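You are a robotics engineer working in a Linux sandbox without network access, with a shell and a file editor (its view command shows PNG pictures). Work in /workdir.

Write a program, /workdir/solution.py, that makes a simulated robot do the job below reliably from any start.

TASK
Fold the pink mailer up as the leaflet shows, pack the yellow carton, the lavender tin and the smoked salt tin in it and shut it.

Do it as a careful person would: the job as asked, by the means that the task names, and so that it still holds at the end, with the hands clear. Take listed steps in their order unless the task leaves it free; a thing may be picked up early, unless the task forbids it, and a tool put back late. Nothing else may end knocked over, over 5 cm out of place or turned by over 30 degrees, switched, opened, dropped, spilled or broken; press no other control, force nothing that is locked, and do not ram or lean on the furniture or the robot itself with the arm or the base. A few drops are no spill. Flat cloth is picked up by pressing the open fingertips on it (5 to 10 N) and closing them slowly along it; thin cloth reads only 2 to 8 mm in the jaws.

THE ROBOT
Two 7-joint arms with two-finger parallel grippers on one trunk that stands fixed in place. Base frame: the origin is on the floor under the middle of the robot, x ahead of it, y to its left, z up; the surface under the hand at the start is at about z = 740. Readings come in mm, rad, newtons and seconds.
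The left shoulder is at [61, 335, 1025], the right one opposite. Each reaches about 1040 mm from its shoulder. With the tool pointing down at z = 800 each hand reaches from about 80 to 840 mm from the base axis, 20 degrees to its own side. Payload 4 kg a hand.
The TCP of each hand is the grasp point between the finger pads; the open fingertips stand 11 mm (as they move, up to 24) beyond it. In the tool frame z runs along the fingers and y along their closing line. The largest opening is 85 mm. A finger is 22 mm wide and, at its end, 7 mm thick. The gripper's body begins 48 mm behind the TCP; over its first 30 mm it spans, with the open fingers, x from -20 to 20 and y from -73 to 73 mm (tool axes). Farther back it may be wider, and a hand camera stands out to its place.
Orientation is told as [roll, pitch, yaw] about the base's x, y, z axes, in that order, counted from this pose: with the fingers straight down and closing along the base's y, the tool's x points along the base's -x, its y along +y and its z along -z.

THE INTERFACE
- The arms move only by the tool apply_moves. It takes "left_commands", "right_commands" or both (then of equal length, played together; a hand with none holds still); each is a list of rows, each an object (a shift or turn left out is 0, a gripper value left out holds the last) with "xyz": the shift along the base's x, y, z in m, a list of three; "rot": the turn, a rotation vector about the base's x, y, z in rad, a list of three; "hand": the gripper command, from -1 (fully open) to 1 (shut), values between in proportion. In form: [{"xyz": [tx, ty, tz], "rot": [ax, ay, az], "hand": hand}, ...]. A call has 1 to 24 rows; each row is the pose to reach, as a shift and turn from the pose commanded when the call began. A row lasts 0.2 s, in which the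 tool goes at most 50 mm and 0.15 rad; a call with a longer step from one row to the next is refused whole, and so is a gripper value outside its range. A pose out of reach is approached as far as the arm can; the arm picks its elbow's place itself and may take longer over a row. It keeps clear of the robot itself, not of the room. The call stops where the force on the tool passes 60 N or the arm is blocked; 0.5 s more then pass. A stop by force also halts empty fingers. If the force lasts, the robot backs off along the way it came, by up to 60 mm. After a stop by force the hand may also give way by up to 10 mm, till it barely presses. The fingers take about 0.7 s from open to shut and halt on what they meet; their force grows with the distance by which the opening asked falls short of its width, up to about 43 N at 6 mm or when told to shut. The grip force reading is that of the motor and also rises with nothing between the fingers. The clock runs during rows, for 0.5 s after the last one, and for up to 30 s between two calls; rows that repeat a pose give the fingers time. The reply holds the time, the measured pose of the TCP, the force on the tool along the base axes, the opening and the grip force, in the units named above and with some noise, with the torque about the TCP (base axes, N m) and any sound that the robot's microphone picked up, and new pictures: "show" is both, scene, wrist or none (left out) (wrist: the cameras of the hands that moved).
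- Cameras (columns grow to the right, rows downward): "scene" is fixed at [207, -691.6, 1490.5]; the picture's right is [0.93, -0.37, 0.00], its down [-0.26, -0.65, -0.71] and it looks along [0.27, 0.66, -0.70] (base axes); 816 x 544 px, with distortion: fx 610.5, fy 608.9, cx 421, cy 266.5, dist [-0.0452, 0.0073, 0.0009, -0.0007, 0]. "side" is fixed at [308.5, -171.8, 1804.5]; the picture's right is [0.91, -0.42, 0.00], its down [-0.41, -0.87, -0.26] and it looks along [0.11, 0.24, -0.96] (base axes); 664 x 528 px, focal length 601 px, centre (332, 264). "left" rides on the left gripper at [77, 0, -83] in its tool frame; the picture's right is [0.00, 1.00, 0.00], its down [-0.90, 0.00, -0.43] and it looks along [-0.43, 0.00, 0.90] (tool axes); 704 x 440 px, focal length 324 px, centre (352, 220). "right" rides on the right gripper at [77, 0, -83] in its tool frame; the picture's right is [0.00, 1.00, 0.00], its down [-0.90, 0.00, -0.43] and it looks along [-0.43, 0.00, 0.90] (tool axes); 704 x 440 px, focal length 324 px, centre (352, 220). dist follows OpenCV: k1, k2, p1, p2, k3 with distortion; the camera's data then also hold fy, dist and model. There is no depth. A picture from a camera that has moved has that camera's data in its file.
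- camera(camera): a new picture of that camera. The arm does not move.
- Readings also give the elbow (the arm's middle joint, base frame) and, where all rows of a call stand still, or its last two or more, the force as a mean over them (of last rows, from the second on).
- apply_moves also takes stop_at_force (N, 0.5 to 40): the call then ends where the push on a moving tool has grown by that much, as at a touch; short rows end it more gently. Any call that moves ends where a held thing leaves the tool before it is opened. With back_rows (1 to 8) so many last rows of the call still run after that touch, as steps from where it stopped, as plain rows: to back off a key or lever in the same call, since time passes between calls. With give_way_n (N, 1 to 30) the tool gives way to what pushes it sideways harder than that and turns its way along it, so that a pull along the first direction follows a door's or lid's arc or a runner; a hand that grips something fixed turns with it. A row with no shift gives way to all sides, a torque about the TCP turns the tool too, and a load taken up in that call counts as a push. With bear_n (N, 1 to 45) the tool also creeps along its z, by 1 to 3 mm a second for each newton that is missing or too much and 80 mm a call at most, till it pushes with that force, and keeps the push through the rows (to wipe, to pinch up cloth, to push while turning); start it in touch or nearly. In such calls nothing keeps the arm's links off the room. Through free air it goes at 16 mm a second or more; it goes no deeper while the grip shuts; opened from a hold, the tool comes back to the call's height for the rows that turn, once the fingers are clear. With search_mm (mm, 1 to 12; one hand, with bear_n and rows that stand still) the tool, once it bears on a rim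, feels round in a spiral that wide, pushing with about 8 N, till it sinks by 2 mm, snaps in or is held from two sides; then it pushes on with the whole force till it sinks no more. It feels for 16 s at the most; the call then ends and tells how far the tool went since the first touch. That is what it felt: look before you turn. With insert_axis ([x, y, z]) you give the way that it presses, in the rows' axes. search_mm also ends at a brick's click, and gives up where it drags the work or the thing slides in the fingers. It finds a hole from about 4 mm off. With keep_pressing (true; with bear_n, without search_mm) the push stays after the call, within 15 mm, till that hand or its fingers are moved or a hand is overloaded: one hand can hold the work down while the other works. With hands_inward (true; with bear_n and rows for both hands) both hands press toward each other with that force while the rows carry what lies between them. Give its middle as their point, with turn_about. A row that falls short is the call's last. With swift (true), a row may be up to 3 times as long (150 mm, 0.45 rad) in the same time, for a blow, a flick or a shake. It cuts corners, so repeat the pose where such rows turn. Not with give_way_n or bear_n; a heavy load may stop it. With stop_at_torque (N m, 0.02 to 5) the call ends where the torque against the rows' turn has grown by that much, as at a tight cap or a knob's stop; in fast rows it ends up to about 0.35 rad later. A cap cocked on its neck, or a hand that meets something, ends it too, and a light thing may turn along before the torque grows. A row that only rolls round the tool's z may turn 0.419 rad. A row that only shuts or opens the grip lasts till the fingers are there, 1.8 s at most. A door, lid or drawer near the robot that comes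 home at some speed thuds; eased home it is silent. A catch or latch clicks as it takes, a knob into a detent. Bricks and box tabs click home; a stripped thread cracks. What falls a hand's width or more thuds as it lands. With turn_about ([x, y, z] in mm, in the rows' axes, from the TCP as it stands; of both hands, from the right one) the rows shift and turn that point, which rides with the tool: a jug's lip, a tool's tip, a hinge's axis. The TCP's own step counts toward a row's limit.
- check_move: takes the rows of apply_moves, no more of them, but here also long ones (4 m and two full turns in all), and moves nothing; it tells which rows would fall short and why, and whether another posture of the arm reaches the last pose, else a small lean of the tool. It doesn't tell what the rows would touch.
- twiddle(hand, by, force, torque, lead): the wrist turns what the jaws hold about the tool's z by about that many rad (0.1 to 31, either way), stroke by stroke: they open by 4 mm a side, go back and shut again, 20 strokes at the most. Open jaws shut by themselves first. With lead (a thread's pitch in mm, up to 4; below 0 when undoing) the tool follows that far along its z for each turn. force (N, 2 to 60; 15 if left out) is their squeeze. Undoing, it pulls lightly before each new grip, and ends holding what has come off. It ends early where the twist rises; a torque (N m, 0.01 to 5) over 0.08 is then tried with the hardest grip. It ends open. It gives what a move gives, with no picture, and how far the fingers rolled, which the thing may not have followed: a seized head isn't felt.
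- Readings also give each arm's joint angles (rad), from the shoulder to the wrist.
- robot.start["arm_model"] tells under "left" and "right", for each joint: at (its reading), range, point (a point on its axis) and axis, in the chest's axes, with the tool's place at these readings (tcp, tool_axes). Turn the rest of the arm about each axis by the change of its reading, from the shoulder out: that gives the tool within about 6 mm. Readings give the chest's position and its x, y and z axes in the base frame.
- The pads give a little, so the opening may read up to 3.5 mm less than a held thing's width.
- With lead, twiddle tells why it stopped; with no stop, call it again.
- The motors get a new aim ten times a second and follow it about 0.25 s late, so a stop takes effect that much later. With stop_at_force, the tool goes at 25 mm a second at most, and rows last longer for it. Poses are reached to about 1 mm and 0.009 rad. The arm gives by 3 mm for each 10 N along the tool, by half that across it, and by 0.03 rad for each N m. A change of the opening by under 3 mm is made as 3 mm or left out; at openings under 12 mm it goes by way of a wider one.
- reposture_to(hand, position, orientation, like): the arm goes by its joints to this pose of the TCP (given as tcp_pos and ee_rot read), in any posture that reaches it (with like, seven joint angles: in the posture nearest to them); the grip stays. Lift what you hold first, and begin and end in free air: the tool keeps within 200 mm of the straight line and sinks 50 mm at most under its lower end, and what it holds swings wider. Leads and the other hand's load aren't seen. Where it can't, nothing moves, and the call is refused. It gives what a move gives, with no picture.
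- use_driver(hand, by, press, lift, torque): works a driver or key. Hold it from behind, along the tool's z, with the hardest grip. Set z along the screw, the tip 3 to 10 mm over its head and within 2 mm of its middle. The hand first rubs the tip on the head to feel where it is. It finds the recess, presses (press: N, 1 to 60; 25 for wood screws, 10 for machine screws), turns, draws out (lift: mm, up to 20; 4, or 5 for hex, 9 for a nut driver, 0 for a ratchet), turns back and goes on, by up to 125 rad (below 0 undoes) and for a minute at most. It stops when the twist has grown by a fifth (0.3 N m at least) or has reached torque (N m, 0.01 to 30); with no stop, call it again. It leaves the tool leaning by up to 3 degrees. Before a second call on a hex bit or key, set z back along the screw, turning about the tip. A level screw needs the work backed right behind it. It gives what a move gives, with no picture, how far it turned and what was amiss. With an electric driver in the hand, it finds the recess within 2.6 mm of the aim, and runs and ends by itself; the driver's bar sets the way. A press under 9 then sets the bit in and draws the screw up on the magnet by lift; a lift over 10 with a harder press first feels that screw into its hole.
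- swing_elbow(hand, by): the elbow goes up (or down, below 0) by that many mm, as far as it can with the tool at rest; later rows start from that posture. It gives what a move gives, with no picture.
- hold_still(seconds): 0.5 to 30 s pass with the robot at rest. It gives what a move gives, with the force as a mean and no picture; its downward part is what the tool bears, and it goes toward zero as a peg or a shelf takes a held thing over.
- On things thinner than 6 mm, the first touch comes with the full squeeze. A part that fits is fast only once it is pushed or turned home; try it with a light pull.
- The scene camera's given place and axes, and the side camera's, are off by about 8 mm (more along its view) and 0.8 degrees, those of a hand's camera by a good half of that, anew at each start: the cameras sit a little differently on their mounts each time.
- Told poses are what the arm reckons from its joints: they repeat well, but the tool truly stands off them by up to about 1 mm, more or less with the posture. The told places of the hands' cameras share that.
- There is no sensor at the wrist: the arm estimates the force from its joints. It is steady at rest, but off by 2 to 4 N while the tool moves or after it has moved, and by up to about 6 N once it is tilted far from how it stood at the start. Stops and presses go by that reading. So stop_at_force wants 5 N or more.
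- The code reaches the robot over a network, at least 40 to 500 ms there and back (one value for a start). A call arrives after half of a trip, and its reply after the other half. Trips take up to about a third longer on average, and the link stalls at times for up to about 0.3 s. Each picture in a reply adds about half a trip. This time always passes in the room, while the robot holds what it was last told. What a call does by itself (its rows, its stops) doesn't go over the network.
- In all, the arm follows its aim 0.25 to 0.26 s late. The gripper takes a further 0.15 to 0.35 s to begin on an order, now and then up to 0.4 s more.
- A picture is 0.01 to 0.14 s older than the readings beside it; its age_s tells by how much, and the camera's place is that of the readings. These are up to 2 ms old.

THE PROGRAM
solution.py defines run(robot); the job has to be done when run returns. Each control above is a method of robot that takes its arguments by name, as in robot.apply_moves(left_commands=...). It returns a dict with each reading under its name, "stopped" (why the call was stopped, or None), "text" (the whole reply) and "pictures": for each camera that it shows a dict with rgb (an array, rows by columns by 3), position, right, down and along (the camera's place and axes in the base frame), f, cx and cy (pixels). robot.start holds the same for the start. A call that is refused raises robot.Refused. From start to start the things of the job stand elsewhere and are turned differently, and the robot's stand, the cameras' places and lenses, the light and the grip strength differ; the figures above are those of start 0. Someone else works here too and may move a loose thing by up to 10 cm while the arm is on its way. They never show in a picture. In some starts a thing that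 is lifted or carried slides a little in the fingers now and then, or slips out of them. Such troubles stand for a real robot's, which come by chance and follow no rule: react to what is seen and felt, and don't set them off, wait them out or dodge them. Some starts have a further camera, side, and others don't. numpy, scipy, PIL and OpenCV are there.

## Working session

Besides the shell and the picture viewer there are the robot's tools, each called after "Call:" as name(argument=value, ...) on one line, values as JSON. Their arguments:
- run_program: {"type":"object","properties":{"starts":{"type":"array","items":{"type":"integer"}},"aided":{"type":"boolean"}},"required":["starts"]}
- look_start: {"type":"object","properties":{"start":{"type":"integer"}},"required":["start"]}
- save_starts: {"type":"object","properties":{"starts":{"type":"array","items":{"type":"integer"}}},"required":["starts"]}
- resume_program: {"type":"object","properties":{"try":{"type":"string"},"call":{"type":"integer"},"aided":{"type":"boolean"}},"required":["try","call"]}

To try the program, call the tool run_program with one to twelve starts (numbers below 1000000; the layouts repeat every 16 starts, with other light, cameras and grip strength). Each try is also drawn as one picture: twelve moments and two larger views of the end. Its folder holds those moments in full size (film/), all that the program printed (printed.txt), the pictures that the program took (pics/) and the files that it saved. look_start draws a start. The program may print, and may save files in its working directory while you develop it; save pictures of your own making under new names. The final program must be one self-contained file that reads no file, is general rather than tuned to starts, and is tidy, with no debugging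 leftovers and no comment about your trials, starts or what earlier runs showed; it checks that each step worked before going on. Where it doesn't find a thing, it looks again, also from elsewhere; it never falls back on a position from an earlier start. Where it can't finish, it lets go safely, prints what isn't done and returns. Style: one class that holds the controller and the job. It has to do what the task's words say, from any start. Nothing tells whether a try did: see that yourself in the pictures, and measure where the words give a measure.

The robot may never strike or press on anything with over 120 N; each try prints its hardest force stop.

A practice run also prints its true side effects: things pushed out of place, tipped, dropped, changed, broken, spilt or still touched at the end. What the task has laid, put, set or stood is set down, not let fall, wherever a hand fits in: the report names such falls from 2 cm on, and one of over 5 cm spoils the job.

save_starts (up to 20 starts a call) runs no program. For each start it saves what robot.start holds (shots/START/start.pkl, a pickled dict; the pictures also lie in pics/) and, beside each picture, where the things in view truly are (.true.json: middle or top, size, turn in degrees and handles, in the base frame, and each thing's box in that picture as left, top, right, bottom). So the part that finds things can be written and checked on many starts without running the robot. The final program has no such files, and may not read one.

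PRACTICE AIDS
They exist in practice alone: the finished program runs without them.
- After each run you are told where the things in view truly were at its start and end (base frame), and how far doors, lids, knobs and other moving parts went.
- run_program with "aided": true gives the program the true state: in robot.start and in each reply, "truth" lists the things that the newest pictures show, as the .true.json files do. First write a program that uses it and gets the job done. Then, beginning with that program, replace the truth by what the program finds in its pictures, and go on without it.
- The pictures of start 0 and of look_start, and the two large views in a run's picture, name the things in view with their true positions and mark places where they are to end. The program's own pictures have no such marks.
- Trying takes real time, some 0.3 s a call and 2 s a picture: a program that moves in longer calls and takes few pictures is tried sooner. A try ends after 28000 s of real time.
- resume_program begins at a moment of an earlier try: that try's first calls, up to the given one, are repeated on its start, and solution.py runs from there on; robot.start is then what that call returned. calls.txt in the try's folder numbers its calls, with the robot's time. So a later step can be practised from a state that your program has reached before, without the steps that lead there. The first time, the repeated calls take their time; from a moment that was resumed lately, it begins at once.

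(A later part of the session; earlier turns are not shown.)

```bash
cd /workdir; cat p3.py
```

```text
    # ---------------------------------------------------------------- finding the things and room to work

    def find_blank(self, views):
        for _ in range(2):
            place = self.rough_place(views, 'blank')
            if place is not None:
                self.model.update(zip(POSE, place))
                self.model['yaw'] = wrap(self.model['yaw'] + 90) - 90
                return True
            views = [self.picture(hand) for hand in SIDES] + self.room_pictures()
        return False

    def take_posture(self, waypoints):
        """Brings both arms to their waypoints with the elbows outward, nearer to the shoulder if need be."""
        waiting = dict(waypoints)
        for nearer in (0.0, 0.0, 0.12, 0.25):
            for hand, (tcp, axes, opening) in list(waiting.items()):
                position = tcp + nearer * (np.array([250, -330 * SIDES[hand], tcp[2]]) - tcp)
                try:
                    self.take(self.robot.reposture_to(
                        hand=hand, position=position.tolist(), like=[-0.4, 0.5, -1.0, 1.45, 0.45, 1.4, 2.5],
                        orientation=Rotation.from_matrix(axes @ TOOL_DOWN).as_euler('xyz').tolist()))
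                except self.robot.Refused:
                    continue
                self.resync()
                del waiting[hand]
        if waiting:
            raise RuntimeError('an arm cannot take its working posture')

    def survey(self):
        """Finds the blank, the tray and the items, and measures how the hand cameras sit on their mounts."""
        room = [self.make_view(name, picture) for name, picture in self.reply.get('pictures', {}).items()]
        seen = self.find_blank(room)
        for _ in range(3):
            x, y = np.array([self.model['x'], self.model['y']]) + 78 * polar(self.model['yaw'] + 90) if seen else (450, 200)
            over = {hand: self.in_base((x - 40, y - 150 * s, 225), TOOL_DOWN, 30) for hand, s in SIDES.items()}
            self.take_posture(over)
            views = []
            for ways in (over,
                         {hand: self.in_base((x + 20, y - 130 * s, 170), lean((1, 0), 0, (1, 0)), 30)
                          for hand, s in SIDES.items()},
                         {hand: self.in_base((x - 40, y - 170 * s, 130), lean((0, -s), 25, (0, s)), 30)
                          for hand, s in SIDES.items()}):
                self.go(hold=1, **ways)
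                views += [self.picture(hand) for hand in SIDES]
            seen = self.find_blank(views)
            if not seen:
                continue
            model = self.match_silhouette(views, self.model, dict(x=6, y=6, yaw=2))[0]
            model = self.match_edges(views, model, {'x': 30, 'y': 30, 'yaw': 10, **MOUNT}, (20, 16, 12, 9, 6, 4, 3, 3))
            if min(self.edge_support([view], model)[1].mean() for view in views) < 0.55:
                continue
            self.model = model
            self.resync()
            self.span = panel_corners(model)[..., 0].min(), panel_corners(model)[..., 0].max()
            self.find_tray(room + views)
            return
        raise RuntimeError('the flat mailer was not found')

    def find_tray(self, views):
        for y in (None, -150, -350):
            if y:
                self.go(right=self.in_base((480, y, 260), TOOL_DOWN, 30), hold=1)
                views = [self.picture('right')] + self.room_pictures()
            self.tray = self.rough_place(views, 'tray')
            if self.tray is not None:
                for name in ITEMS:
                    place = self.rough_place(views, name, self.tray)
                    self.items[name] = self.tray if place is None else place
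                return
        raise RuntimeError('the tray was not found')

    def work_place(self, before, behind, beside):
        """A pose for the mailer, square to the robot, with this much free table before and behind the middle
        of its floor and beside it toward the tray."""
        x = min(max(425, self.span[0] + before), self.span[1] - behind)
        y = 230
        flap = np.array([(u, -v) for u in (-60, 0, 60) for v in np.linspace(0, beside - 15, 12)])
        walls = np.array([(u, -140) for u in range(-120, 230, 20)])
        while self.tray_gap(np.vstack([flap, walls]) + (x, y)) < 15:
            y += 3
        return dict(x=x, y=y, yaw=-90.0)

    def slide_to(self, goal, grip, **other):
        """Slides the mailer to a pose, round the tray; grip names the hand and gives its waypoint."""
        start, way = self.model, []
        for part in np.linspace(0, 1, 7)[1:]:
            self.model = {**start, **{key: start[key] + part * (goal[key] - start[key]) for key in POSE}}
            if part < 1:
                self.model['x'] -= max(panel_corners(self.model)[..., 0].max() - self.span[1], 0)
                while self.tray_gap(panel_corners(self.model)[..., :2].reshape(-1, 2)) < 25:
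                    self.model['y'] += 5
            way.append(grip[1]())
        self.go(step=30, hold=1, **{grip[0]: way}, **{hand: [make()] for hand, make in other.items()})

    # ---------------------------------------------------------------- ways of holding the mailer

    def pinch(self, hand, opening=0.0, y=-54.0, z=27.0):
        """The waypoint with the fingers on both faces of the front wall."""
        s = SIDES[hand]
        return self.at((s * (32 + (z - 27) * 0.4), y, z), lean((s, 0), 22, (-s, 0)), opening)

    def pinch_front(self, hand):
        y = -54 - 33 * polar(self.model['front'])[0]
        self.go(**{hand: [self.pinch(hand, 50, y - 4, 125), self.pinch(hand, 50, y, 80)]})
        self.go(step=30, hold=3, **{hand: [self.pinch(hand, 50, y), self.pinch(hand)]})
        if not 1 < self.gap(hand) < 6:
            raise RuntimeError('the front wall is not in the fingers')
        self.model['front'] = 90.0

    def free_front(self, hand, rest):
        """Opens the pinch, following the front wall as it springs back to about its rest angle."""
        y = -54 - 27 * polar(rest)[0]
        self.go(step=6, **{hand: [self.pinch(hand, 30, (y - 54) / 2)] + [self.pinch(hand, 50, y)] * 2})
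        self.go(**{hand: self.pinch(hand, 50, y, 110)})
        self.model['front'] = rest

    def side_grip(self, hand, opening=0.0, z=25.0, y=-13.0, x=84.5):
        """The waypoint with the fingers astride a double side wall."""
        return self.at((SIDES[hand] * x, y, z), lean((0, -1), 6, (0, -1)), opening)

    def grip_side(self, hand, y=-13.0):
        self.go(**{hand: [self.side_grip(hand, 30, 105, y - 12), self.side_grip(hand, 30, 26, y)]})
        self.go(hold=3, **{hand: self.side_grip(hand, 0, 26, y)})
        if not 6 < self.gap(hand) < 13:
            raise RuntimeError('the %s wall is not in the fingers' % hand)

    def free_side(self, hand, y=-13.0):
        self.go(**{hand: [self.side_grip(hand, 30, 26, y)] * 3 + [self.side_grip(hand, 30, 105, y - 12)]})

    def on_flap(self, hand, z):
        """The waypoint with the open fingertips over the flat side flap."""
        s = SIDES[hand]
        return self.touch((s * (190 + max(z, 0) / 12), 0, z), -EZ, lean((s, 0), 30, (-s, 0)), 66)

    def hold_flap(self, hand):
        self.go(**{hand: self.on_flap(hand, 25)})
        self.press(hand, self.on_flap(hand, -13))

    def on_floor(self, hand, z):
        """The waypoint with the open fingertips over the mailer's floor, in front of the standing lid."""
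        y = np.interp(z, (25, 70, 110), (-10, -30, -50))
        return self.touch((17 * SIDES[hand], y, z), -EZ, lean((0, -1), 16, (0, -1)), 56)

    def on_rim(self, z):
        """The waypoint with the left hand's open fingertips over the top of the left wall."""
        return self.at((np.interp(z, (70, 100, 205), (-93, -105, -135)), 0, z), lean((-1, 0), 22, (-1, 0)), 56)

    def hold_rim(self):
        self.go(left=[self.at((-200, -25, 150), lean((-1, 0), 22, (0, 1)), 56),
                      self.at((-190, 0, 130), lean((-1, 0), 22, (-1, 0)), 56), self.on_rim(100), self.on_rim(70)])
        self.press('left', self.on_rim(53))

    def free_rim(self):
        self.go(left=[self.on_rim(70), self.on_rim(100), self.at((-190, 0, 130), lean((-1, 0), 22, (-1, 0)), 30),
                      self.at((-200, -25, 150), lean((-1, 0), 22, (0, 1)), 30)])

    # ---------------------------------------------------------------- front and back wall

    def raise_front(self):
        """One hand holds the floor down; a finger of the other lifts the front wall by its edge, gets
        under it and pushes it over."""
        pusher = 'right' if self.model['yaw'] > -115 else 'left'
        holder, s = OTHER[pusher], SIDES[pusher]
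        holding = turn(EZ, -self.model['yaw']) @ lean((0, s), 30, (-1, 0))

        def hold(y, z):
            return self.touch((-20 * s, y, z), -EZ, holding)

        def finger(out, z):
            return self.at((45 * s, -65 - out, z), lean((1, 0), 0, (0, 1)))

        self.go(**{holder: [self.aim[holder], hold(33, 40)], pusher: [finger(70, 130), finger(70, 110)]})
        self.press(holder, hold(33, -17))
        self.confirm(pusher)
        self.go(step=30, **{pusher: [finger(70, 20), finger(70, -1)]})
        self.go(step=6, hold=1, **{holder: hold(28, -17), pusher: finger(47, -1)})
        lift = [47 * polar(a) for a in range(5, 46, 5)] + [75 * polar(45), (70, 1), (58, 1)]
        self.go(step=15, **{pusher: [finger(*p) for p in lift]})
        over = (49, 1), (44, 10), (39, 20), (32, 28), (20, 34), (0, 36), (-20, 36), (-30, 34)
        self.go(step=10, hold=1, **{pusher: [finger(*p) for p in over]})
        self.go(step=14, **{pusher: [finger(*p) for p in ((-20, 40), (0, 45), (22, 48))]})
        self.go(**{pusher: finger(40, 130), holder: [hold(33, 30), hold(33, 110)]})
        self.model['front'] = 75.0

    def lid_edge(self, back):
        """The waypoint with the left finger behind the far edge of the lid, at this angle of the back wall."""
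        y, z = 218 * polar(back)
        return self.at((-20, y + 68, z - 23.5), lean((1, 0), 0, (1, 0)))

    def raise_back(self):
        """The right hand takes the front wall, slides the blank to a free place and tips the floor up against
        the back wall, which the left holds down.  The left then gets under the lid and lifts it."""
        self.pinch_front('right')
        self.slide_to(self.work_place(60, 302, 230), ('right', lambda: self.pinch('right')),
                      left=lambda: self.lookout('left'))
        self.confirm('left')

        def hold(z):
            return self.touch((-45, 95, z), -EZ, lean((-1, 0.35), 31, (0, 1)))

        def tipped(angle):
            y, z = 108 * polar(angle)
            return self.at((32, 54 - y, z + 27), lean((1, 0), 22, (-1, 0)))

        behind = self.at((-20, 290, 150), lean((1, 0), 0, (1, 0)))
        if self.model['back'] < 12:
            self.go(left=[self.at((-110, 95, 110), lean((-1, 0.35), 31, (0, 1))), hold(40)])
            self.press('left', hold(-14))
            self.go(right=[tipped(a) for a in range(7, 78, 7)], hold=2)
            self.go(right=[tipped(a) for a in (70, 60, 50, 42)])
            aside = self.at((-200, 130, 145), lean((-1, 0.35), 31, (0, 1)))
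            self.go(left=[self.at((-60, 100, 45), lean((-1, 0.35), 31, (0, 1))), aside], step=40)
            self.go(right=[tipped(a) for a in (35, 25, 15, 8, 3, 0)],
                    left=[aside, aside, self.at((-120, 230, 190), lean((-1, 0), 10, (1, 1))), behind])
        else:
            self.go(left=[self.at((-120, 230, 190), lean((-1, 0), 10, (1, 0))), behind])
        self.go(left=[self.lid_edge(a) for a in (min(max(self.model['back'], 28) - 6, 22), *range(29, 100, 7), 104)], hold=3)
        self.go(left=[self.lid_edge(a) for a in (95, 85, 75, 65, 55)] + [self.at((-20, 210, 230), lean((1, 0), 0, (1, 0)))])
        self.model['back'] = 38.0
        self.slide_to(self.work_place(75, 190, 268), ('right', lambda: self.pinch('right')),
                      left=lambda: self.lookout('left', 200))
        self.free_front('right', 52.0)

    def on_wall(self, end, x, angle, radius, axes):
        """The waypoint with a fingertip on the outside of the back (end 1) or front (end -1) wall."""
        along, inward = polar(angle) * (end, 1), polar(angle + 90) * (end, 1)
        return self.touch((x, *((54 * end, 1.5) + radius * along - 1.5 * inward)), (0, *inward), axes)

    def set_back(self):
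        """Folds the back wall right over and holds it there, so that it springs back to upright."""
        axes = lean((0, 1), 8, (1, 0))
        rest = self.model['back']
        self.hold_flap('right')
        self.confirm('left')
        y, z = 220 * polar(rest - 4)
        start = [self.at((-190, 70 + y / 2, 200), lean((-1, 0), 10, (1, 0))),
                 self.at((-20, y + 72, max(z + 60, 190)), lean((1, 0), 0, (1, 0)))]
        face = (108, 195), (116, 195), (124, 195), (130, 195), (133, 150), (135, 100), (137, 56)
        self.go(left=start + [self.lid_edge(a) for a in np.linspace(min(rest - 4, 90), 98, 9)]
                + [self.on_wall(1, -10, *f, axes) for f in face])
        self.go(left=[self.at((-10, y, z), axes) for y, z in ((13, 26), (11, 12), (10, -2))], hold=1)
        self.wait(14)
        face = (160, 47), (150, 50), (137, 54), (135, 100), (133, 150), (130, 195), (122, 195), (114, 195), (106, 195)
        self.go(left=[self.on_wall(1, -10, *f, axes) for f in face] + [self.lid_edge(a) for a in range(100, 74, -5)]
                + [self.at((-200, 135, 180), lean((-1, 0), 20, (1, 0)))])
        self.go(right=self.on_flap('right', 60))
        self.model['back'] = 95.0

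    def set_front(self):
        """Folds the front wall right over and holds it there, so that it springs back to upright."""
        axes = lean((0, -1), 8, (-1, 0))
        self.hold_flap('left')
        self.confirm('right')
        way = [self.at(p, axes) for p in ((150, -125, 110), (25, -125, 90), (25, -122, 28), (25, -90, 34))]
        self.go(right=way + [self.on_wall(-1, 25, *f, axes) for f in ((100, 48), (120, 52), (135, 52))], step=30)
        self.go(right=[self.on_wall(-1, 25, *f, axes) for f in ((148, 51), (160, 47), (172, 46))], hold=1)
        self.wait(10)
        face = (160, 47), (150, 50), (135, 52), (120, 52), (100, 50), (90, 48), (80, 48), (70, 48)
        self.go(right=[self.on_wall(-1, 25, *f, axes) for f in face], step=10)
        self.go(right=self.at((40, -95, 110), axes), left=self.on_flap('left', 60))
        self.model['front'] = 92.0

    # ---------------------------------------------------------------- ears and side walls

    def fold_ears(self, hand):
        """The other hand holds the floor; a finger swings each ear of this side well past square."""
        s, holder = SIDES[hand], OTHER[hand]
        self.go(**{holder: [self.on_floor(holder, z) for z in (110, 70, 25)]})
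        self.press(holder, self.on_floor(holder, -9))
        self.confirm(hand)
        square = lean((s, 0), 50, (0, -1))
        self.go(**{hand: self.at((s * 175, -60, 100), square)})
        for end, name in ((-1, hand + ' front ear'), (1, hand + ' back ear')):
            def finger(angle, radius=33.0, z=13.0):
                x, y = radius * polar(angle)
                axes = lean((s, end * np.interp(angle, (-30, 60), (0, -0.25))), 50, (0, -1))
                return self.at((s * (84.5 + x), end * (56 - y), z), axes)

            if self.model[name] >= EAR_FOLDED:
                continue
            way = [self.at((s * 170, -120, 60), square)] if end < 0 else [self.at((s * 165, 0, 25), square)]
            way += [self.at((s * 160, end * 118, 16), square), finger(-76, 60)]
            self.go(hold=5, **{hand: way + [finger(a, np.interp(a, (-60, -15), (44, 33))) for a in range(-60, 136, 15)]})
            self.go(**{hand: [finger(a) for a in (115, 95, 75, 55)] + [finger(45, 55, 20), self.at((s * 160, 0, 25), square)]})
            self.model[name] = 86.0
        self.go(**{hand: self.at((s * 185, -15, 100), lean((s, 0), 40, (0, -1))),
                   holder: [self.on_floor(holder, z) for z in (25, 70, 110)]})

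    def lift_flap(self, hand, pivot, tilt):
        """The holding hand tilts the mailer about a line pivot mm to its side, a finger gets under the raised
        side flap and creases it by standing it up once."""
        s, holder = SIDES[hand], OTHER[hand]
        axes = lean((s, 0), 55, (-s, 0))
        level = self.aim[holder]
        yaw = turn(EZ, self.model['yaw'])
        line, roll = yaw @ (-s * pivot, 0, 0) + (self.model['x'], self.model['y'], TABLE), turn(yaw @ EY, -s * tilt)
        tilted = line + roll @ (level[0] - line), roll @ level[1], 0.0
        self.go(hold=1, **{hand: [self.at((s * 245, -10, 70), axes), self.at((s * 240, -10, 14), axes)],
                           holder: [level, tilted]})
        self.go(**{hand: self.at((s * 192, -10, 13), axes)})
        self.go(step=12, **{holder: level})

        def finger(angle, push):
            return self.at(side_point(s, angle, 7, 6, 34) + (-s * push, -12, 0) - 11 * axes[:, 0], axes)

        way = [finger(a, a / 30) for a in (*range(14, 92, 11), 91, 91)] + [finger(a, -2) for a in (78, 64, 50, 36, 24)]
        self.go(hold=1, **{hand: way + [self.at((s * 235, -12, 50), axes), self.at((s * 215, -12, 120), lean((s, 0), 35, (-s, 0)), 30)]})

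    def roll_flap(self, hand):
        """Stands the outer wall up with one open finger and rolls the inner wall over the ears, till the
        fingers squeeze the two walls together."""
        s = SIDES[hand]

        def finger(point, tilt, opening=55.0, offset=6.0):
            axes = turn(EX, 6) @ lean((s, 0), tilt, (0, -1))
            inward = axes[:, 1] * -np.sign(axes[0, 1]) * s
            return self.at(point - inward * (opening / 2 + offset) + (0, -13, 0), axes, opening)

        def squeeze(kink, along, tilt):
            top = min(0.72 * kink, 92)
            point = side_point(s, 90, top, kink - top, along)
            return finger(point, tilt, (91 - s * point[0]) / polar(tilt)[0], 0)

        kink = np.clip(self.model[hand + ' top'] + self.model[hand + ' inner'], 20, 80)
        start = side_point(s, 24, kink / 2, kink / 2, 44)
        self.go(**{hand: [finger(start + (s * 50, 0, 35), 30), finger(start + (s * 30, 0, -12), 30)]})
        self.go(**{hand: [finger(side_point(s, a, kink / 2, kink / 2, 44), 35) for a in range(24, 91, 6)]})
        self.go(**{hand: [finger(side_point(s, 90, k / 2, k / 2, 44), 39.4 - k / 5) for k in range(30, 91, 10) if k > kink]})
        self.go(hold=1, **{hand: [squeeze(100, 42, 17), squeeze(110, 42, 13), squeeze(120, 42, 9)] + [
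            squeeze(k, 24 + k * 0.15, max(0, 56 - k * 0.4)) for k in range(126, 157, 6)]})
        self.go(hold=4, **{hand: [self.side_grip(hand, opening, z, x=min(85, 90.5 - opening / 2))
                                  for opening, z in ((26, 20), (22, 21), (18, 23), (14, 25), (0, 26))]})
        self.go(hold=3, **{hand: [self.side_grip(hand, 0, 24, x=85), self.side_grip(hand, 13, 20, x=84)]})
        self.go(**{hand: [self.side_grip(hand, 24, 20, x=85)] * 2 + [self.side_grip(hand, 24, 74, x=85)]})

    def lock_side(self, hand):
        """Presses on the top of the double wall till its tabs click into the floor."""
        before = self.clicks
        self.go(hold=3, **{hand: self.side_grip(hand, 0, 74, x=83)})
        for z in (57, 53, 49):
            self.go(step=8, hold=2, **{hand: self.side_grip(hand, 0, z, x=82.5)})
            if z < 57 and self.clicks > before:
                self.locked.add(hand)
                break
        self.go(**{hand: [self.side_grip(hand, 0, 74, x=83), self.side_grip(hand, 30, 105, -25, 100)]})

    def fold_side(self, hand):
        """Raises an outer side wall and rolls its inner wall in.  The other hand holds the front wall or,
        once that is done, its own side wall."""
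        holder, names = OTHER[hand], [hand + part for part in (' outer', ' top', ' inner')]
        if holder in self.locked:
            self.grip_side(holder)
        else:
            self.pinch_front(holder)
            self.slide_to(self.work_place(75, 150, 268), (holder, lambda: self.pinch(holder)),
                          **{hand: lambda: self.lookout(hand)})
        self.confirm(hand)
        for _ in range(3):
            if self.model[names[0]] > 25:
                break
            self.lift_flap(hand, *((89.5, 7) if holder in self.locked else (213, 8)))
            self.loose |= set(names)
            if not self.look(hand, folds={names[0]: (0, 63)}):
                raise RuntimeError('the mailer is not where it was')
        else:
            raise RuntimeError('the %s flap does not come up' % hand)
        self.roll_flap(hand)
        self.lock_side(hand)
        self.model.update(dict.fromkeys(names + [hand + ' front ear', hand + ' back ear'], 90.0))
        if holder not in self.locked:
            return self.free_front(holder, 90.0)
        self.slide_to(self.work_place(75, 150, 150), (holder, lambda: self.side_grip(holder, 0, 26)),
                      **{hand: lambda: self.lookout(hand)})
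        self.free_side(holder)
```

```bash
cd /workdir; cat old/late.py
```

```text
def item(b, name):
    t = b.T[name]; return b.MR.T @ (np.array(t['centre']) - b.Mo), t['yaw'] - np.degrees(np.arctan2(b.MR[1, 0], b.MR[0, 0]))
def pack(b):
    P = lambda deg: lean([0, -1], deg, [0, -1])
    c, yaw = item(b, 'yellow carton'); yaw = -((-yaw) % 180); R = rz(yaw) @ P(0); print('carton', c, yaw)
    b.go(left=b.W([-200, -60, 170], P(0), 30), right=[b.W([c[0], c[1], 110], R, 85)], show='wrist'); b.log('over carton')
    b.go(right=[b.W([c[0], c[1], 35], R, 85), b.W([c[0], c[1], 13], R, 85)], step=25)
    b.go(right=b.W([c[0], c[1], 13], R, 72), hold=3); b.log('grip'); print(b.r['right_grip_force'])
    b.go(right=[b.W([c[0], c[1], 100], R, 72), b.W([180, -40, 100], P(0), 72), b.W([0, -24, 85], P(0), 72)], show='wrist'); b.log('over box')
    b.go(right=[b.W([0, -22, 30], P(0), 72), b.W([0, -24, 11.5], P(0), 72)], step=20, hold=1); b.log('set')
    b.go(right=[b.W([0, -24, 11.5], P(0), 85)] * 3 + [b.W([0, -24, 85], P(0), 85)], step=25, show='wrist'); b.log('free')
    R = P(21)
    for name, X in (('lavender tin', -18), ('smoked salt tin', 21)):
        c, _ = item(b, name)
        b.go(right=[b.W([180, -20, 100], R, 62), b.W([c[0], c[1], 100], R, 62)], show='wrist')
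        b.go(right=[b.W([c[0], c[1], 40], R, 62), b.W([c[0], c[1], 16], R, 62)], step=25)
        b.go(right=b.W([c[0], c[1], 16], R, 40), hold=3); b.log('grip'); print(b.r['right_grip_force'])
        b.go(right=[b.W([c[0], c[1], 100], R, 40), b.W([180, -10, 100], R, 40), b.W([X, 0, 90], R, 40)], show='wrist')
        b.go(right=[b.W([X, 21, 50], R, 40), b.W([X, 23, 14.5], R, 40)], step=20, hold=1); b.log('set')
        b.go(right=[b.W([X, 23, 14.5], R, 52)] * 3 + [b.W([X, 23, 38], R, 52)], step=25); b.log('free')
        if X < 0:
            b.go(right=[b.W([10, 23, 38], R, 14), b.W([32, 23, 38], R, 14), b.W([32, 23, 38], R, 14), b.W([32, 23, 13], R, 14), b.W([0, 23, 13], R, 14), b.W([0, 23, 13], R, 14), b.W([10, 22, 40], R, 14)], step=15); b.log('pushed')
        b.go(right=b.W([10, 0, 95], R, 52), show='wrist'); b.log('up')
        if not b.dry: print([item(b, n) for n in ('yellow carton', 'lavender tin', 'smoked salt tin')])
def on_lid(b, h, X, w, u, op, phi=0):
    """side pose with the front finger's inner tip edge at X, w before the lid and u along it"""
    sx = SIDE[h]; Q = rx(phi)
    return b.W(np.array([0, 54, 62.5]) + Q @ [sx * X, op / 2 - w, u], Q @ lean([sx, 0], 70, [-sx, 0]), op)
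def wing_at(b, h, th, phi=0, r=36, op=54):
    return on_lid(b, h, 77.5 + r * np.cos(np.radians(th)), r * np.sin(np.radians(th)), 52, op, phi)
def wing_pinch(b, h, phi=0): return on_lid(b, h, 42, 1.5, 52, 0, phi)
def fold_wing(b, h, pre=()):
    k = h[0] + 'lw'; A = list(range(-30, 121, 15))
    b.go(**{h: list(pre) + [on_lid(b, h, 165, -27, 65, 54), on_lid(b, h, 105, -27, 52, 54)]})
    b.go(**{h: [wing_at(b, h, a) for a in A[:7]]}, show='wrist', moving={k: [max(0, a + 14) for a in A[:7]]}, allow=k); b.log('wing 70')
    b.go(**{h: [wing_at(b, h, a) for a in A[7:]] + [on_lid(b, h, 50, 24, 52, 44), on_lid(b, h, 43, 12, 52, 22), on_lid(b, h, 42, 8, 52, 13)]}, hold=2, show='wrist', moving={k: [a + 8 for a in A[7:]] + [142, 165, 175]}, allow=k + ' lid'); b.log('wing flat')
def crease_tuck(b, h, pre=()):
    at = lambda th, r=38: on_lid(b, h, 50, r * np.sin(np.radians(th)), 104 + r * np.cos(np.radians(th)), 0)
    A = list(range(-25, 101, 25))
    b.go(**{h: list(pre) + [on_lid(b, h, 165, -30, 140, 0), at(-45, 45)]})
    b.go(**{h: [at(a) for a in A]}, step=12, hold=2, show='wrist', moving=dict(tf=[max(0, a + 24) for a in A]), allow='tf'); b.log('tuck')
    b.go(**{h: [at(a) for a in (80, 60, 40)] + [at(25, 50), on_lid(b, h, 165, 10, 150, 30)]}, step=25, show='wrist', moving=dict(tf=[104, 84, 68, 68, 68]), allow='tf'); b.log('tuck free')
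def wings(b):
    RG = lean([0, -1], 6, [0, -1]); S = lambda sx: lean([sx, 0], 70, [-sx, 0])
    b.go(right=[b.W([84.5, -25, 95], RG, 30)] * 3 + [b.W([84.5, -25, 28], RG, 30)], left=b.W([-230, -20, 150], lean([-1, 0], 35, [-1, -1]) , 54) if 0 else b.W([-230, -20, 150], lean([-1, 0], 35, [0.3, -1]), 54))
    b.go(right=b.W([84.5, -25, 28], RG, 0), hold=3, allow=ALL); b.log('wall grip')
    fold_wing(b, 'left')
    b.go(right=[b.W([84.5, -25, 28], RG, 30)] * 3 + [b.W([84.5, -25, 90], RG, 30)], allow=ALL)
    crease_tuck(b, 'right', pre=[b.W([200, -40, 170], lean([1, 0], 35, [-0.3, -1]), 0)])
    fold_wing(b, 'right')
    both = lambda f: {h: f(h) for h in SIDE}
    F = (8, 16, 24, 32, 40, 48)
    b.go(**both(lambda h: [wing_pinch(b, h, f) for f in F]), hold=8, show='wrist', moving=dict(lid=F), allow='lid llw rlw'); b.log('lid 48')
    b.go(**both(lambda h: [wing_pinch(b, h, f) for f in (40, 30)] + [on_lid(b, h, 43, 12, 52, 22, 30), on_lid(b, h, 50, 24, 52, 44, 30)] + [wing_at(b, h, a, 30) for a in (120, 105, 90, 75)] + [on_lid(b, h, 130, 25, 65, 54, 30)]),
         step=12, show='both', moving=dict(lid=[40] + [30] * 8, llw=[175, 175, 165, 142, 128, 113, 98, 92, 92], rlw=[175, 175, 165, 142, 128, 113, 98, 92, 92]), allow='lid llw rlw'); b.log('wings free')
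def lid_pt(phi, u, tau=0, a=0):
    d = lambda deg: np.array([-np.sin(np.radians(deg)), np.cos(np.radians(deg))])
    return np.array([54, 62.5]) + u * d(phi) + a * d(phi + tau) + 1.5 * d(phi + tau - 90)
def jaws(b, h, back, front, X=15):
    v = front - back; op = min(85, np.linalg.norm(v)); m = (front + back) / 2
    return b.W([X, m[0], m[1]], frame([0, -v[1], v[0]], [-SIDE[h], 0, 0]), op)
def shut_lid(b):
    h = 'right'; RB = lean([0, 1], 30, [0, 1]); stop = lambda y, z: b.W([15, y, z], RB, 70)
    wide = lambda p, op=85: jaws(b, h, p, p - [op, 0])
    b.go(left=[on_lid(b, 'left', 170, 10, 90, 54, 30), b.W([-150, 130, 140], lean([-1, 1], 40, [1, 1]), 70), stop(110, 110), stop(95, 50), stop(67, 45)], right=[on_lid(b, h, 170, 10, 110, 54, 30), b.W([130, -15, 220], lean([1, 0], 25, [-1, 0]), 85), wide(np.array([32, 205]))], show='both'); b.log('ready')
    F = (26, 34, 42, 50)
    b.go(right=[wide(lid_pt(26, 72) + [10, 0])] + [wide(lid_pt(f, 68)) for f in F], step=20, hold=1, show='wrist', moving=dict(lid=(28,) + F), allow='lid'); b.log('lid 50')
    B = lid_pt(50, 68); A = lid_pt(50, 104, 115, 24)
    b.go(right=[jaws(b, h, B, A + [-d, 0]) for d in (40, 32, 24, 16, 8, 0)], hold=3, show='wrist', moving=dict(tf=[70, 76, 82, 88, 100, 115]), allow='lid tf'); b.log('tuck 115')
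    F = (55, 60, 65, 69)
    b.go(right=[jaws(b, h, lid_pt(f, 68), lid_pt(f, 104, 115, 24)) for f in F], hold=1, show='wrist', moving=dict(lid=F), allow='lid tf'); b.log('lid 69')
    F = (69, 69, 69, 75, 81, 87, 91, 94)
    b.go(right=[wide(lid_pt(f, 68), op) for f, op in zip(F, (50, 66, 70, 70, 70, 70, 70, 70))], hold=2, show='both', moving=dict(lid=F, tf=[103, 103, 103, 100, 96, 92, 89, 87]), allow='lid tf'); b.log('lid down')
    wait(b, 3); b.log('held')
    b.go(right=[wide(lid_pt(90, 68) + [0, z], 70) for z in (5, 25, 90)], left=[stop(67, 45), stop(90, 55), stop(110, 130)], show='both', allow='lid'); b.log('off')
    wait(b, 20); look(b, 'later', 'right')
def dry(robot):
    b = Bot(robot); b.Mo = np.array([425, 232, 740.]); b.MR = rz(-90); RG = lean([0, -1], 6, [0, -1])
    b.state.update(fw=90, bw=90, **{s + k: 90 for s in 'lr' for k in ('fe', 'be', 'ow', 'wt', 'iw')})
    robot.margin = -99; b.go(left=b.W([-160, -40, 150], RG, 30), right=b.W([160, -40, 150], RG, 30)); robot.margin = 4
    pack(b); wings(b); shut_lid(b)
def out_pose(h, deg): return lean([SIDE[h], 0], deg, [SIDE[h], 0])
def free_wing(b, h):
    k = h[0] + 'lw'
    b.go(**{h: [on_lid(b, h, 43, 12, 52, 22), on_lid(b, h, 50, 24, 52, 44)] + [wing_at(b, h, a) for a in (120, 105, 90, 75)] + [on_lid(b, h, 130, 25, 65, 54), on_lid(b, h, 175, 25, 90, 54)]}, step=25, show='wrist', moving={k: [165, 142, 128, 113, 98, 96, 96, 96]}, allow='lid ' + k); b.log('wing free')
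def wings(b):
    RG = lean([0, -1], 6, [0, -1])
    b.go(right=[b.W([84.5, -25, 95], RG, 30)] * 3 + [b.W([84.5, -25, 28], RG, 30)], left=b.W([-230, -20, 150], lean([-1, 0], 35, [0.3, -1]), 54))
    b.go(right=b.W([84.5, -25, 28], RG, 0), hold=3, allow=ALL); b.log('wall grip')
    fold_wing(b, 'left'); free_wing(b, 'left')
    b.go(right=[b.W([84.5, -25, 28], RG, 30)] * 3 + [b.W([84.5, -25, 90], RG, 30)], allow=ALL)
    b.go(right=[b.W([200, -40, 150], lean([1, 0], 35, [-0.3, -1]), 36), on_lid(b, 'right', 165, 18, 85, 36), on_lid(b, 'right', 64, 18, 58, 36)],
         left=[b.W([-190, 60, 240], lean([-1, 0], 20, [0.3, 1]), 0), b.W([-150, 85, 250], out_pose('left', 10), 0), b.W([-40, 85, 250], out_pose('left', 10), 0)])
    b.go(right=on_lid(b, 'right', 64, 0, 58, 0), hold=3, allow='lid rlw'); b.log('lid grip')
    at = lambda th, r=36: b.W([0, 54 - r * np.sin(np.radians(th)), 166.5 + r * np.cos(np.radians(th))], out_pose('left', 10))
    A = list(range(-22, 119, 20))
    b.go(left=[b.W([0, 85, 240], out_pose('left', 10)), at(-45, 44)] + [at(a) for a in A], step=25, hold=2, show='both', moving=dict(tf=[0, 0] + [max(0, a + 8) for a in A]), allow='tf'); b.log('tuck')
    R = out_pose('left', 22)
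    b.go(left=[at(a) for a in (100, 80, 60, 40)] + [b.W([-20, 20, 225], out_pose('left', 10)), b.W([-125, 0, 205], R, 56), b.W([-105, 0, 100], R, 56), b.W([-93, 0, 70], R, 56)], step=35, show='wrist', moving=dict(tf=[105, 85, 66, 65, 65, 65, 65, 65]), allow='tf'); b.log('tuck free')
    b.go(left=b.W([-93, 0, 53], R, 56), step=10, hold=1, allow=ALL); b.log('hold')
    b.go(right=[on_lid(b, 'right', 64, 18, 58, 36)] * 3 + [on_lid(b, 'right', 150, 18, 75, 54)], allow='lid rlw')
    fold_wing(b, 'right'); free_wing(b, 'right')
def shut_lid(b):
    h = 'right'; X = 35
    wide = lambda p, op=85: jaws(b, h, p, p - [op, 0], X)
    b.go(right=[b.W([150, 20, 225], lean([1, 0], 25, [-1, 0]), 85), wide(np.array([68, 225]))], show='both'); b.log('ready')
    F = (0, 10, 20, 30, 40, 50)
    b.go(right=[wide(lid_pt(0, 82) + [12, 0])] + [wide(lid_pt(f, 82 - f * 0.28)) for f in F], step=25, hold=1, show='wrist', moving=dict(lid=(0,) + F), allow='lid'); b.log('lid 50')
    B = lid_pt(50, 68); A = lid_pt(50, 104, 115, 26)
    b.go(right=[jaws(b, h, B, A + [-d, 0], X) for d in (40, 32, 24, 16, 8, 0)], hold=3, show='wrist', moving=dict(tf=[70, 76, 82, 88, 100, 115]), allow='lid tf'); b.log('tuck 115')
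    F = (55, 60, 64, 68)
    b.go(right=[jaws(b, h, lid_pt(f, 68), lid_pt(f, 104, 115, 26), X) for f in F], hold=1, show='both', moving=dict(lid=F), allow='lid tf'); b.log('lid 68')
    F = (68, 68, 69, 75, 81, 87, 91, 95)
    b.go(right=[wide(lid_pt(f, 68), op) for f, op in zip(F, (50, 66, 70, 70, 70, 70, 70, 70))], hold=2, show='both', moving=dict(lid=F, tf=[103, 103, 103, 100, 96, 92, 89, 87]), allow='lid tf'); b.log('lid down')
    wait(b, 3); b.log('held')
    b.go(right=[wide(lid_pt(90, 68) + [0, z], 70) for z in (5, 25, 90)], show='wrist', allow='lid'); b.log('off')
    R = out_pose('left', 22); b.go(left=[b.W([-93, 0, 70], R, 56), b.W([-150, 0, 130], R, 56)], show='both', allow=ALL); b.log('clear')
    wait(b, 20); look(b, 'later', 'right')
def dry(robot):
    b = Bot(robot); b.Mo = np.array([425, 232, 740.]); b.MR = rz(-90); RG = lean([0, -1], 6, [0, -1])
    b.state.update(fw=90, bw=90, **{s + k: 90 for s in 'lr' for k in ('fe', 'be', 'ow', 'wt', 'iw')})
    robot.margin = -99; b.go(left=b.W([-160, -40, 150], RG, 30), right=b.W([160, -40, 150], RG, 30)); robot.margin = 4
    wings(b); shut_lid(b)
def shut_lid(b):
    h = 'right'; X = 35
    wide = lambda p, op=85: jaws(b, h, p, p - [op, 0], X)
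    F = (0, 10, 20, 30, 40, 52)
    b.go(right=[wide(lid_pt(0, 82) + [12, 0])] + [wide(lid_pt(f, 82 - f * 0.27)) for f in F], step=25, hold=1, moving=dict(lid=(0,) + F), allow='lid'); b.log('lid 50')
    B = lid_pt(52, 68); A = lid_pt(52, 104, 114, 24)
    b.go(right=[jaws(b, h, B, A + [-d, 0], X) for d in (40, 32, 24, 16, 8, 0)], hold=3, show='wrist', moving=dict(tf=[70, 76, 82, 88, 100, 115]), allow='lid tf'); b.log('tuck 115')
    F = (58, 64, 70, 76)
    b.go(right=[jaws(b, h, lid_pt(f, 68), lid_pt(f, 104, 114, 24), X) for f in F], hold=1, show='wrist', moving=dict(lid=F), allow='lid tf'); b.log('lid 76')
    b.go(right=wide(lid_pt(80, 68), 58), turn=0.09, hold=2, show='wrist', moving=dict(lid=[78], tf=[98]), allow='lid tf'); b.log('tuck free')
    F = (85, 90, 94, 98)
    b.go(right=[wide(lid_pt(f, 68), 58) for f in F], hold=2, show='wrist', moving=dict(lid=F, tf=[96, 92, 89, 87]), allow='lid tf'); b.log('lid down')
    b.go(right=[wide(lid_pt(90, 68) + [0, z], 58) for z in (5, 25, 90)], show='wrist', allow='lid'); b.log('off')
    wait(b, 8); look(b, 'later', 'right')
    R = out_pose('left', 22); b.go(left=[b.W([-93, 0, 70], R, 56), b.W([-150, 0, 130], R, 56)], show='both', allow=ALL); b.log('clear')
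    wait(b, 10); look(b, 'later', 'right')
```

```bash
cd /workdir; cat vt.py; cat geo.py; cat old/dry.py; cat viz.py | head -60
```

```text
import numpy as np,cv2,glob,pickle,json,time,viz,os
ns={}; exec(open('p0.py').read()+open('p1.py').read(),ns); globals().update(ns)
np.set_printoptions(precision=2,suppress=True,linewidth=200)
class V(MailerJob):
    def __init__(s):
        s.model={k:0.0 for k in POSE+FOLDS}; s.model.update({k:0.0 for k in MOUNT}); s.reply={}; s.poses={}
    def tool_pose(s,h):
        if h in s.poses: return s.poses[h]
        return np.array(s.reply[h+'_tcp_pos'],float), Rotation.from_euler('xyz',s.reply[h+'_ee_rot']).as_matrix()@TOOL_DOWN
    def ground(s,p): return 744.0
    def load(s,run,n,cams):
        h=pickle.load(open(glob.glob('runs/%s*/hist.pkl'%run)[0],'rb')); d=glob.glob('runs/%s*'%run)[0]
        pics={c:viz.loadpic('%s/pics/%03d_%s'%(d,n,c)) for c in cams}
        c0=[c for c in cams if c in SIDES][0]
        e=min(h.values(),key=lambda v:np.linalg.norm(v['cmd'][c0][0]+v['cmd'][c0][1]@[77,0,-83]-pics[c0]['position'])+0.3*abs(v['n']-n))
        for k in SIDES:
            s.poses[k]=e['cmd'][k]; s.reply[k+'_opening']=e['open'][k]; s.reply[k+'_elbow']=[200,-500*SIDES[k],1300]
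        s.T=e['T']; vs=[s.make_view(c,p) for c,p in pics.items()]
        for v,p in zip(vs,pics.values()): v['rgb']=p['rgb']
        return vs
    def draw(s,v,model,r=3):
        im=v['rgb'][...,::-1].copy(); im[v['hidden']]=im[v['hidden']]//2+np.uint8([60,0,0]); im=cv2.resize(im,None,fx=2,fy=2,interpolation=cv2.INTER_CUBIC)
        rows,px,n,st,sh=s.find_edges(v,model,r)
        for p,q,a,b in zip(px,n,st,sh):
            m=(p-b*q+.25)*2; cv2.circle(im,(int(round(m[0])),int(round(m[1]))),2,(0,255,0) if a>.25 and abs(b)<1.5 else (0,255,255) if a>.25 else (255,0,0),-1)
        return im
def save(ims,cols=2,name='v/a.png',W=1408):
    w=W//cols; ims=[cv2.resize(i,(w,int(w*440/704)),interpolation=cv2.INTER_AREA) for i in ims]
    ims+=[ims[0]*0]*(-len(ims)%cols); cv2.imwrite(name,np.vstack([np.hstack(ims[i:i+cols]) for i in range(0,len(ims),cols)]))
NAMES={'front':'front wall','back':'back wall','lid':'lid','tuck':'tuck flap',**{'%s %s'%(s,a):'%s %s'%(s,b) for s in SIDES for a,b in (('front ear','front ear'),('back ear','back ear'),('outer','outer wall'),('top','wall top'),('inner','inner wall'),('wing','lid wing'))}}
def true_model(T):
    m=T['pink mailer']; out=dict(x=m['centre'][0],y=m['centre'][1],yaw=m['yaw'])
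    for k,n in NAMES.items():
        if 'pink mailer '+n in T: out[k]=T['pink mailer '+n]['now']
    return out
import numpy as np
from scipy.spatial.transform import Rotation as Rot
def mirror(poly): return [(-x, y) for x, y in poly][::-1]
def build():
    P = {}
    def add(name, parent, point, axis, poly): P[name] = (parent, np.array([*point, 1.5], float), np.array([*axis, 0], float), np.array(poly, float))
    add('floor', None, (0, 0), (1, 0), [(-88, -54), (88, -54), (88, 54), (-88, 54)])
    add('fw', 'floor', (0, -54), (-1, 0), [(-85, -115), (85, -115), (85, -54), (-85, -54)])
    add('bw', 'floor', (0, 54), (1, 0), [(-85, 54), (85, 54), (85, 115), (-85, 115)])
    add('lid', 'bw', (0, 115), (1, 0), [(-77.5, 115), (77.5, 115), (77.5, 219), (-77.5, 219)])
    add('tf', 'lid', (0, 219), (1, 0), [(-72, 219), (72, 219), (72, 256), (66, 267), (55, 272), (-55, 272), (-66, 267), (-72, 256)])
    for s, k in ((-1, 'l'), (1, 'r')):
        f = (lambda p: p) if s > 0 else mirror
        add(k + 'fe', 'fw', (s * 84.5, 0), (0, -s), f([(84.5, -111), (108.5, -111), (133, -95), (133, -55.5), (84.5, -55.5)]))
        add(k + 'be', 'bw', (s * 84.5, 0), (0, -s), f([(84.5, 55.5), (133, 55.5), (133, 95), (108.5, 111), (84.5, 111)]))
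        add(k + 'ow', 'floor', (s * 88, 0), (0, -s), f([(88, -54), (149, -54), (149, 54), (88, 54)]))
        add(k + 'wt', k + 'ow', (s * 149, 0), (0, -s), f([(149, -50), (155.5, -50), (155.5, 50), (149, 50)]))
        add(k + 'iw', k + 'wt', (s * 155.5, 0), (0, -s), f([(155.5, -48), (213, -48), (213, 48), (155.5, 48)]))
        add(k + 'lw', 'lid', (s * 77.5, 0), (0, -s), f([(77.5, 118), (90, 121), (100, 128), (110, 138), (120, 151), (128, 162), (128, 194), (77.5, 210)]))
    return P
PANELS = build()
def poses(ang):
    T = {}
    for n, (par, p, ax, poly) in PANELS.items():
        R = Rot.from_rotvec(ax * np.radians(ang.get(n, 0.0))).as_matrix() if par else np.eye(3)
        t = p - R @ p
        T[n] = (R, t) if par is None else (T[par][0] @ R, T[par][0] @ t + T[par][1])
    return T
def dist(points, ang):
    out = {}
    for n, (R, t) in poses(ang).items():
        q = (points - t) @ R; poly = PANELS[n][3]
        e = np.roll(poly, -1, 0) - poly; nrm = np.column_stack([e[:, 1], -e[:, 0]]) / np.linalg.norm(e, axis=1)[:, None]
        d2 = (q[:, :2] @ nrm.T - (poly * nrm).sum(1)).max(1); dz = np.abs(q[:, 2] - 1.5) - 1.5
        out[n] = np.where((d2 > 0) | (dz > 0), np.hypot(np.maximum(d2, 0), np.maximum(dz, 0)), np.maximum(d2, dz))
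    return out
def boxpts(x0, x1, y0, y1, s0, s1, d=4.0):
    g = [np.linspace(a, b, max(2, int(abs(b - a) / d) + 1)) for a, b in ((x0, x1), (y0, y1), (s0, s1))]
    G = np.stack(np.meshgrid(*g, indexing='ij'), -1)
    m = np.ones(G.shape[:3], bool); m[1:-1, 1:-1, 1:-1] = False
    return G[m]
_cache = {}
def gripper(op):
    """points (x, y, s from the present tip) and their part names"""
    op = 2 * round(op / 2)
    if op in _cache: return _cache[op]
    h = op / 2; f = op / 47.0; shift = 24.1 - (10.6 - 44.0 + np.sqrt(57.5**2 - (37.0 - (85.4 - op) / 2) ** 2))
    parts = {'tip': [], 'finger': [], 'link': [], 'body': [], 'cam': [], 'conn': []}
    for s in np.arange(0, 110, 3.0):
        y = np.interp(s, [0, 8, 38, 47, 90 - shift, 100 - shift, 110], [h + 4, h + 13, h + 13, h * .94 + 28, max(62 + min(f, 1.8) * 5, h + 28), 55 + min(f, 1.5) * 12, 42])
        x = 11 if s < 40 else 19.5; y0 = h if s < 74 - shift else 0
        for sg in (-1, 1): parts['tip' if s < 12 else 'finger' if s < 40 else 'link'].append(boxpts(-x, x, sg * y0, sg * y, s, s)) 
    a = np.linspace(0, 2 * np.pi, 40, endpoint=False)
    for s in np.arange(104, 340, 6.0): r = 38 if s < 170 else 47; parts['body'].append(np.column_stack([r * np.cos(a), r * np.sin(a), np.full(40, s - shift)]))
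    parts['cam'] += [boxpts(40, 96, -22, 22, 110 - shift, 144 - shift), boxpts(30, 75, -45, 45, 160 - shift, 205 - shift, 6)]
    parts['conn'].append(boxpts(-58, -38, -20, 20, 110 - shift, 149 - shift))
    pts = np.vstack([np.vstack(v) for v in parts.values()]); names = np.concatenate([[k] * len(np.vstack(v)) for k, v in parts.items()])
    _cache[op] = (pts * [1, 1, -1], names); return _cache[op]
"""dry run: python3 dry.py  (runs dry(robot) of solution.py against a perfect robot, prints clearances and reach)"""
import numpy as np, geo, sys, pickle
from scipy.spatial.transform import Rotation as Rot
R0 = np.diag([-1.0, 1.0, -1.0])
SH = {'left': np.array([60., 330, 1025]), 'right': np.array([60., -330, 1025])}
class Fake:
    class Refused(Exception): pass
    dry = True
    def __init__(s, start):
        s.start = dict(start); s.r = dict(start); s.bot = None; s.margin = 5
        s.pose = {h: (np.array(start[h + '_tcp_pos'], float), Rot.from_euler('xyz', start[h + '_ee_rot']).as_matrix() @ R0) for h in SH}
    def reply(s):
        for h, (p, R) in s.pose.items(): s.r[h + '_tcp_pos'] = p.tolist(); s.r[h + '_ee_rot'] = Rot.from_matrix(R @ R0.T).as_euler('xyz').tolist()
        s.r.update(text='', stopped=None, pictures={}); return dict(s.r)
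    def camera(s, camera): r = s.reply(); r['pictures'] = {camera: None}; return r
    def hold_still(s, seconds): s.r['clock'] += seconds; return s.reply()
    def apply_moves(s, left_commands=None, right_commands=None, **kw):
        b = s.bot; cmds = {h: c for h, c in (('left', left_commands), ('right', right_commands)) if c}
        base = dict(s.pose); n = len(next(iter(cmds.values()))); notes = {}
        for i in range(n):
            prev = dict(s.pose)
            for h, c in cmds.items():
                s.pose[h] = (base[h][0] + np.array(c[i]['xyz']) * 1000, Rot.from_rotvec(c[i]['rot']).as_matrix() @ base[h][1])
                op = s.r[h + '_opening'] = (1 - c[i]['hand']) / 2 * 85
                p, R = s.pose[h]; d = np.linalg.norm(p - R[:, 2] * 309.5 - SH[h])
                if not 252 < d < 728: notes.setdefault((h, 'REACH'), []).append((i, round(d)))
            state = b.model_state(i / max(n - 1, 1))
            for h in SH:
                if h not in cmds and not b.moving: continue
                op = s.r[h + '_opening']; pts, names = geo.gripper(op)
                for f in (1.0, 0.66, 0.33):
                    if f < 1 and np.linalg.norm(s.pose[h][0] - prev[h][0]) < 12: break
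                    p = f * s.pose[h][0] + (1 - f) * prev[h][0]; R = s.pose[h][1]
                    tl = 10.6 - 44.0 + np.sqrt(57.5**2 - (37.0 - (85.4 - op) / 2) ** 2)
                    q = (pts @ R.T + p + R[:, 2] * tl - b.Mo) @ b.MR
                    ds = geo.dist(q, state); ds['table'] = q[:, 2]
                    for pn, d in ds.items():
                        for part in set(names[d < s.margin]):
                            if part in ('tip', 'finger') and (pn in b.allow or pn == 'table' or h not in cmds or (pn in ('floor', 'row', 'low') and d[names == part].min() > 1.5)): continue
                            notes.setdefault((h, part + '~' + pn), []).append((i, round(d[names == part].min())))
            a, c = [(s.pose[h][0][None] - np.linspace(-20, 310, 23)[:, None] * s.pose[h][1][:, 2]) for h in SH]
            rad = np.interp(np.linspace(-20, 310, 23), [-20, 20, 60, 310], [15, 30, 52, 52])
            gap = (np.linalg.norm(a[:, None] - c[None], axis=2) - rad[:, None] - rad[None]).min()
            if gap < 8: notes.setdefault(('both', 'ARMS'), []).append((i, round(gap)))
        s.r['clock'] += 0.2 * n + 0.9
        if notes: print('    !! call %d (%d rows):' % (b.n + 1, n), '; '.join('%s %s rows %d-%d %s' % (h[0], k, v[0][0], v[-1][0], (min(x[1] for x in v), max(x[1] for x in v)) if k == 'REACH' else min(x[1] for x in v)) for (h, k), v in notes.items()))
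        return s.reply()
if __name__ == '__main__':
    import viz, json, glob
    i = int(sys.argv[1]) if len(sys.argv) > 1 else 15
    st = viz.start(i); st['truth'] = list(viz.truth(i).values())
    ns = {}; exec(open('solution.py').read(), ns); ns['dry'](Fake(st))
import json,glob,pickle,numpy as np,cv2
def project(p,P):
    d=np.asarray(P,float)-np.asarray(p['position'])
    z=d@np.asarray(p['along']); x=d@np.asarray(p['right'])/z; y=d@np.asarray(p['down'])/z
    if 'dist' in p:
        k1,k2,p1,p2,k3=p['dist']; r2=x*x+y*y; s=1+k1*r2+k2*r2*r2+k3*r2**3
        x,y=x*s+2*p1*x*y+p2*(r2+2*x*x), y*s+p1*(r2+2*y*y)+2*p2*x*y
    u=p['cx']+p['f']*x; v=p['cy']+p.get('fy',p['f'])*y
    u=np.where(z>1,u,-1e4)
    return np.stack([u,v],-1)
def topview(p,x0=100,x1=1100,y0=-600,y1=800,res=2.5,z=741):
    xs=np.arange(x1,x0,-res); ys=np.arange(y1,y0,-res)
    X,Y=np.meshgrid(xs,ys,indexing='ij')
    uv=project(p,np.stack([X,Y,np.full_like(X,z)],-1)).astype(np.float32)
    return cv2.remap(p['rgb'],uv[...,0],uv[...,1],cv2.INTER_LINEAR)
def truth(i):
    T={}
    for f in glob.glob(f'/workdir/shots/{i}/pics/*.true.json'):
        for t in json.load(open(f))['things']: T[t['name']]=t
    return T
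def start(i): return pickle.load(open(f'/workdir/shots/{i}/start.pkl','rb'))
def loadpic(path):
    p=json.load(open(path+'.json')); p['rgb']=cv2.imread(path+'.png')[...,::-1].copy(); return p
def mview(p,Mo,yaw,x0=-230,x1=230,y0=-130,y1=290,res=0.3,z=743):
    xs=np.arange(x0,x1,res); ys=np.arange(y1,y0,-res)
    X,Y=np.meshgrid(xs,ys); a=np.radians(yaw)
    P=np.stack([Mo[0]+np.cos(a)*X-np.sin(a)*Y,Mo[1]+np.sin(a)*X+np.cos(a)*Y,np.full_like(X,z)],-1)
    uv=project(p,P).astype(np.float32)
    im=cv2.remap(p['rgb'],uv[...,0],uv[...,1],cv2.INTER_CUBIC)
    return im
def grid(im,x0,y1,res,step=20):
    im=im.copy(); H,W=im.shape[:2]
    for x in range(-400,400,step):
        u=int(round((x-x0)/res))
        if 0<=u<W:
            cv2.putText(im,str(x),(u+2,12),0,.4,(255,255,0))
            for y in range(-400,400,step):
                v=int(round((y1-y)/res))
                if 0<=v<H: cv2.drawMarker(im,(u,v),(0,0,255),cv2.MARKER_CROSS,5)
    for y in range(-400,400,step):
        v=int(round((y1-y)/res))
        if 0<=v<H: cv2.putText(im,str(y),(2,v-2),0,.4,(255,255,0))
    return im
```

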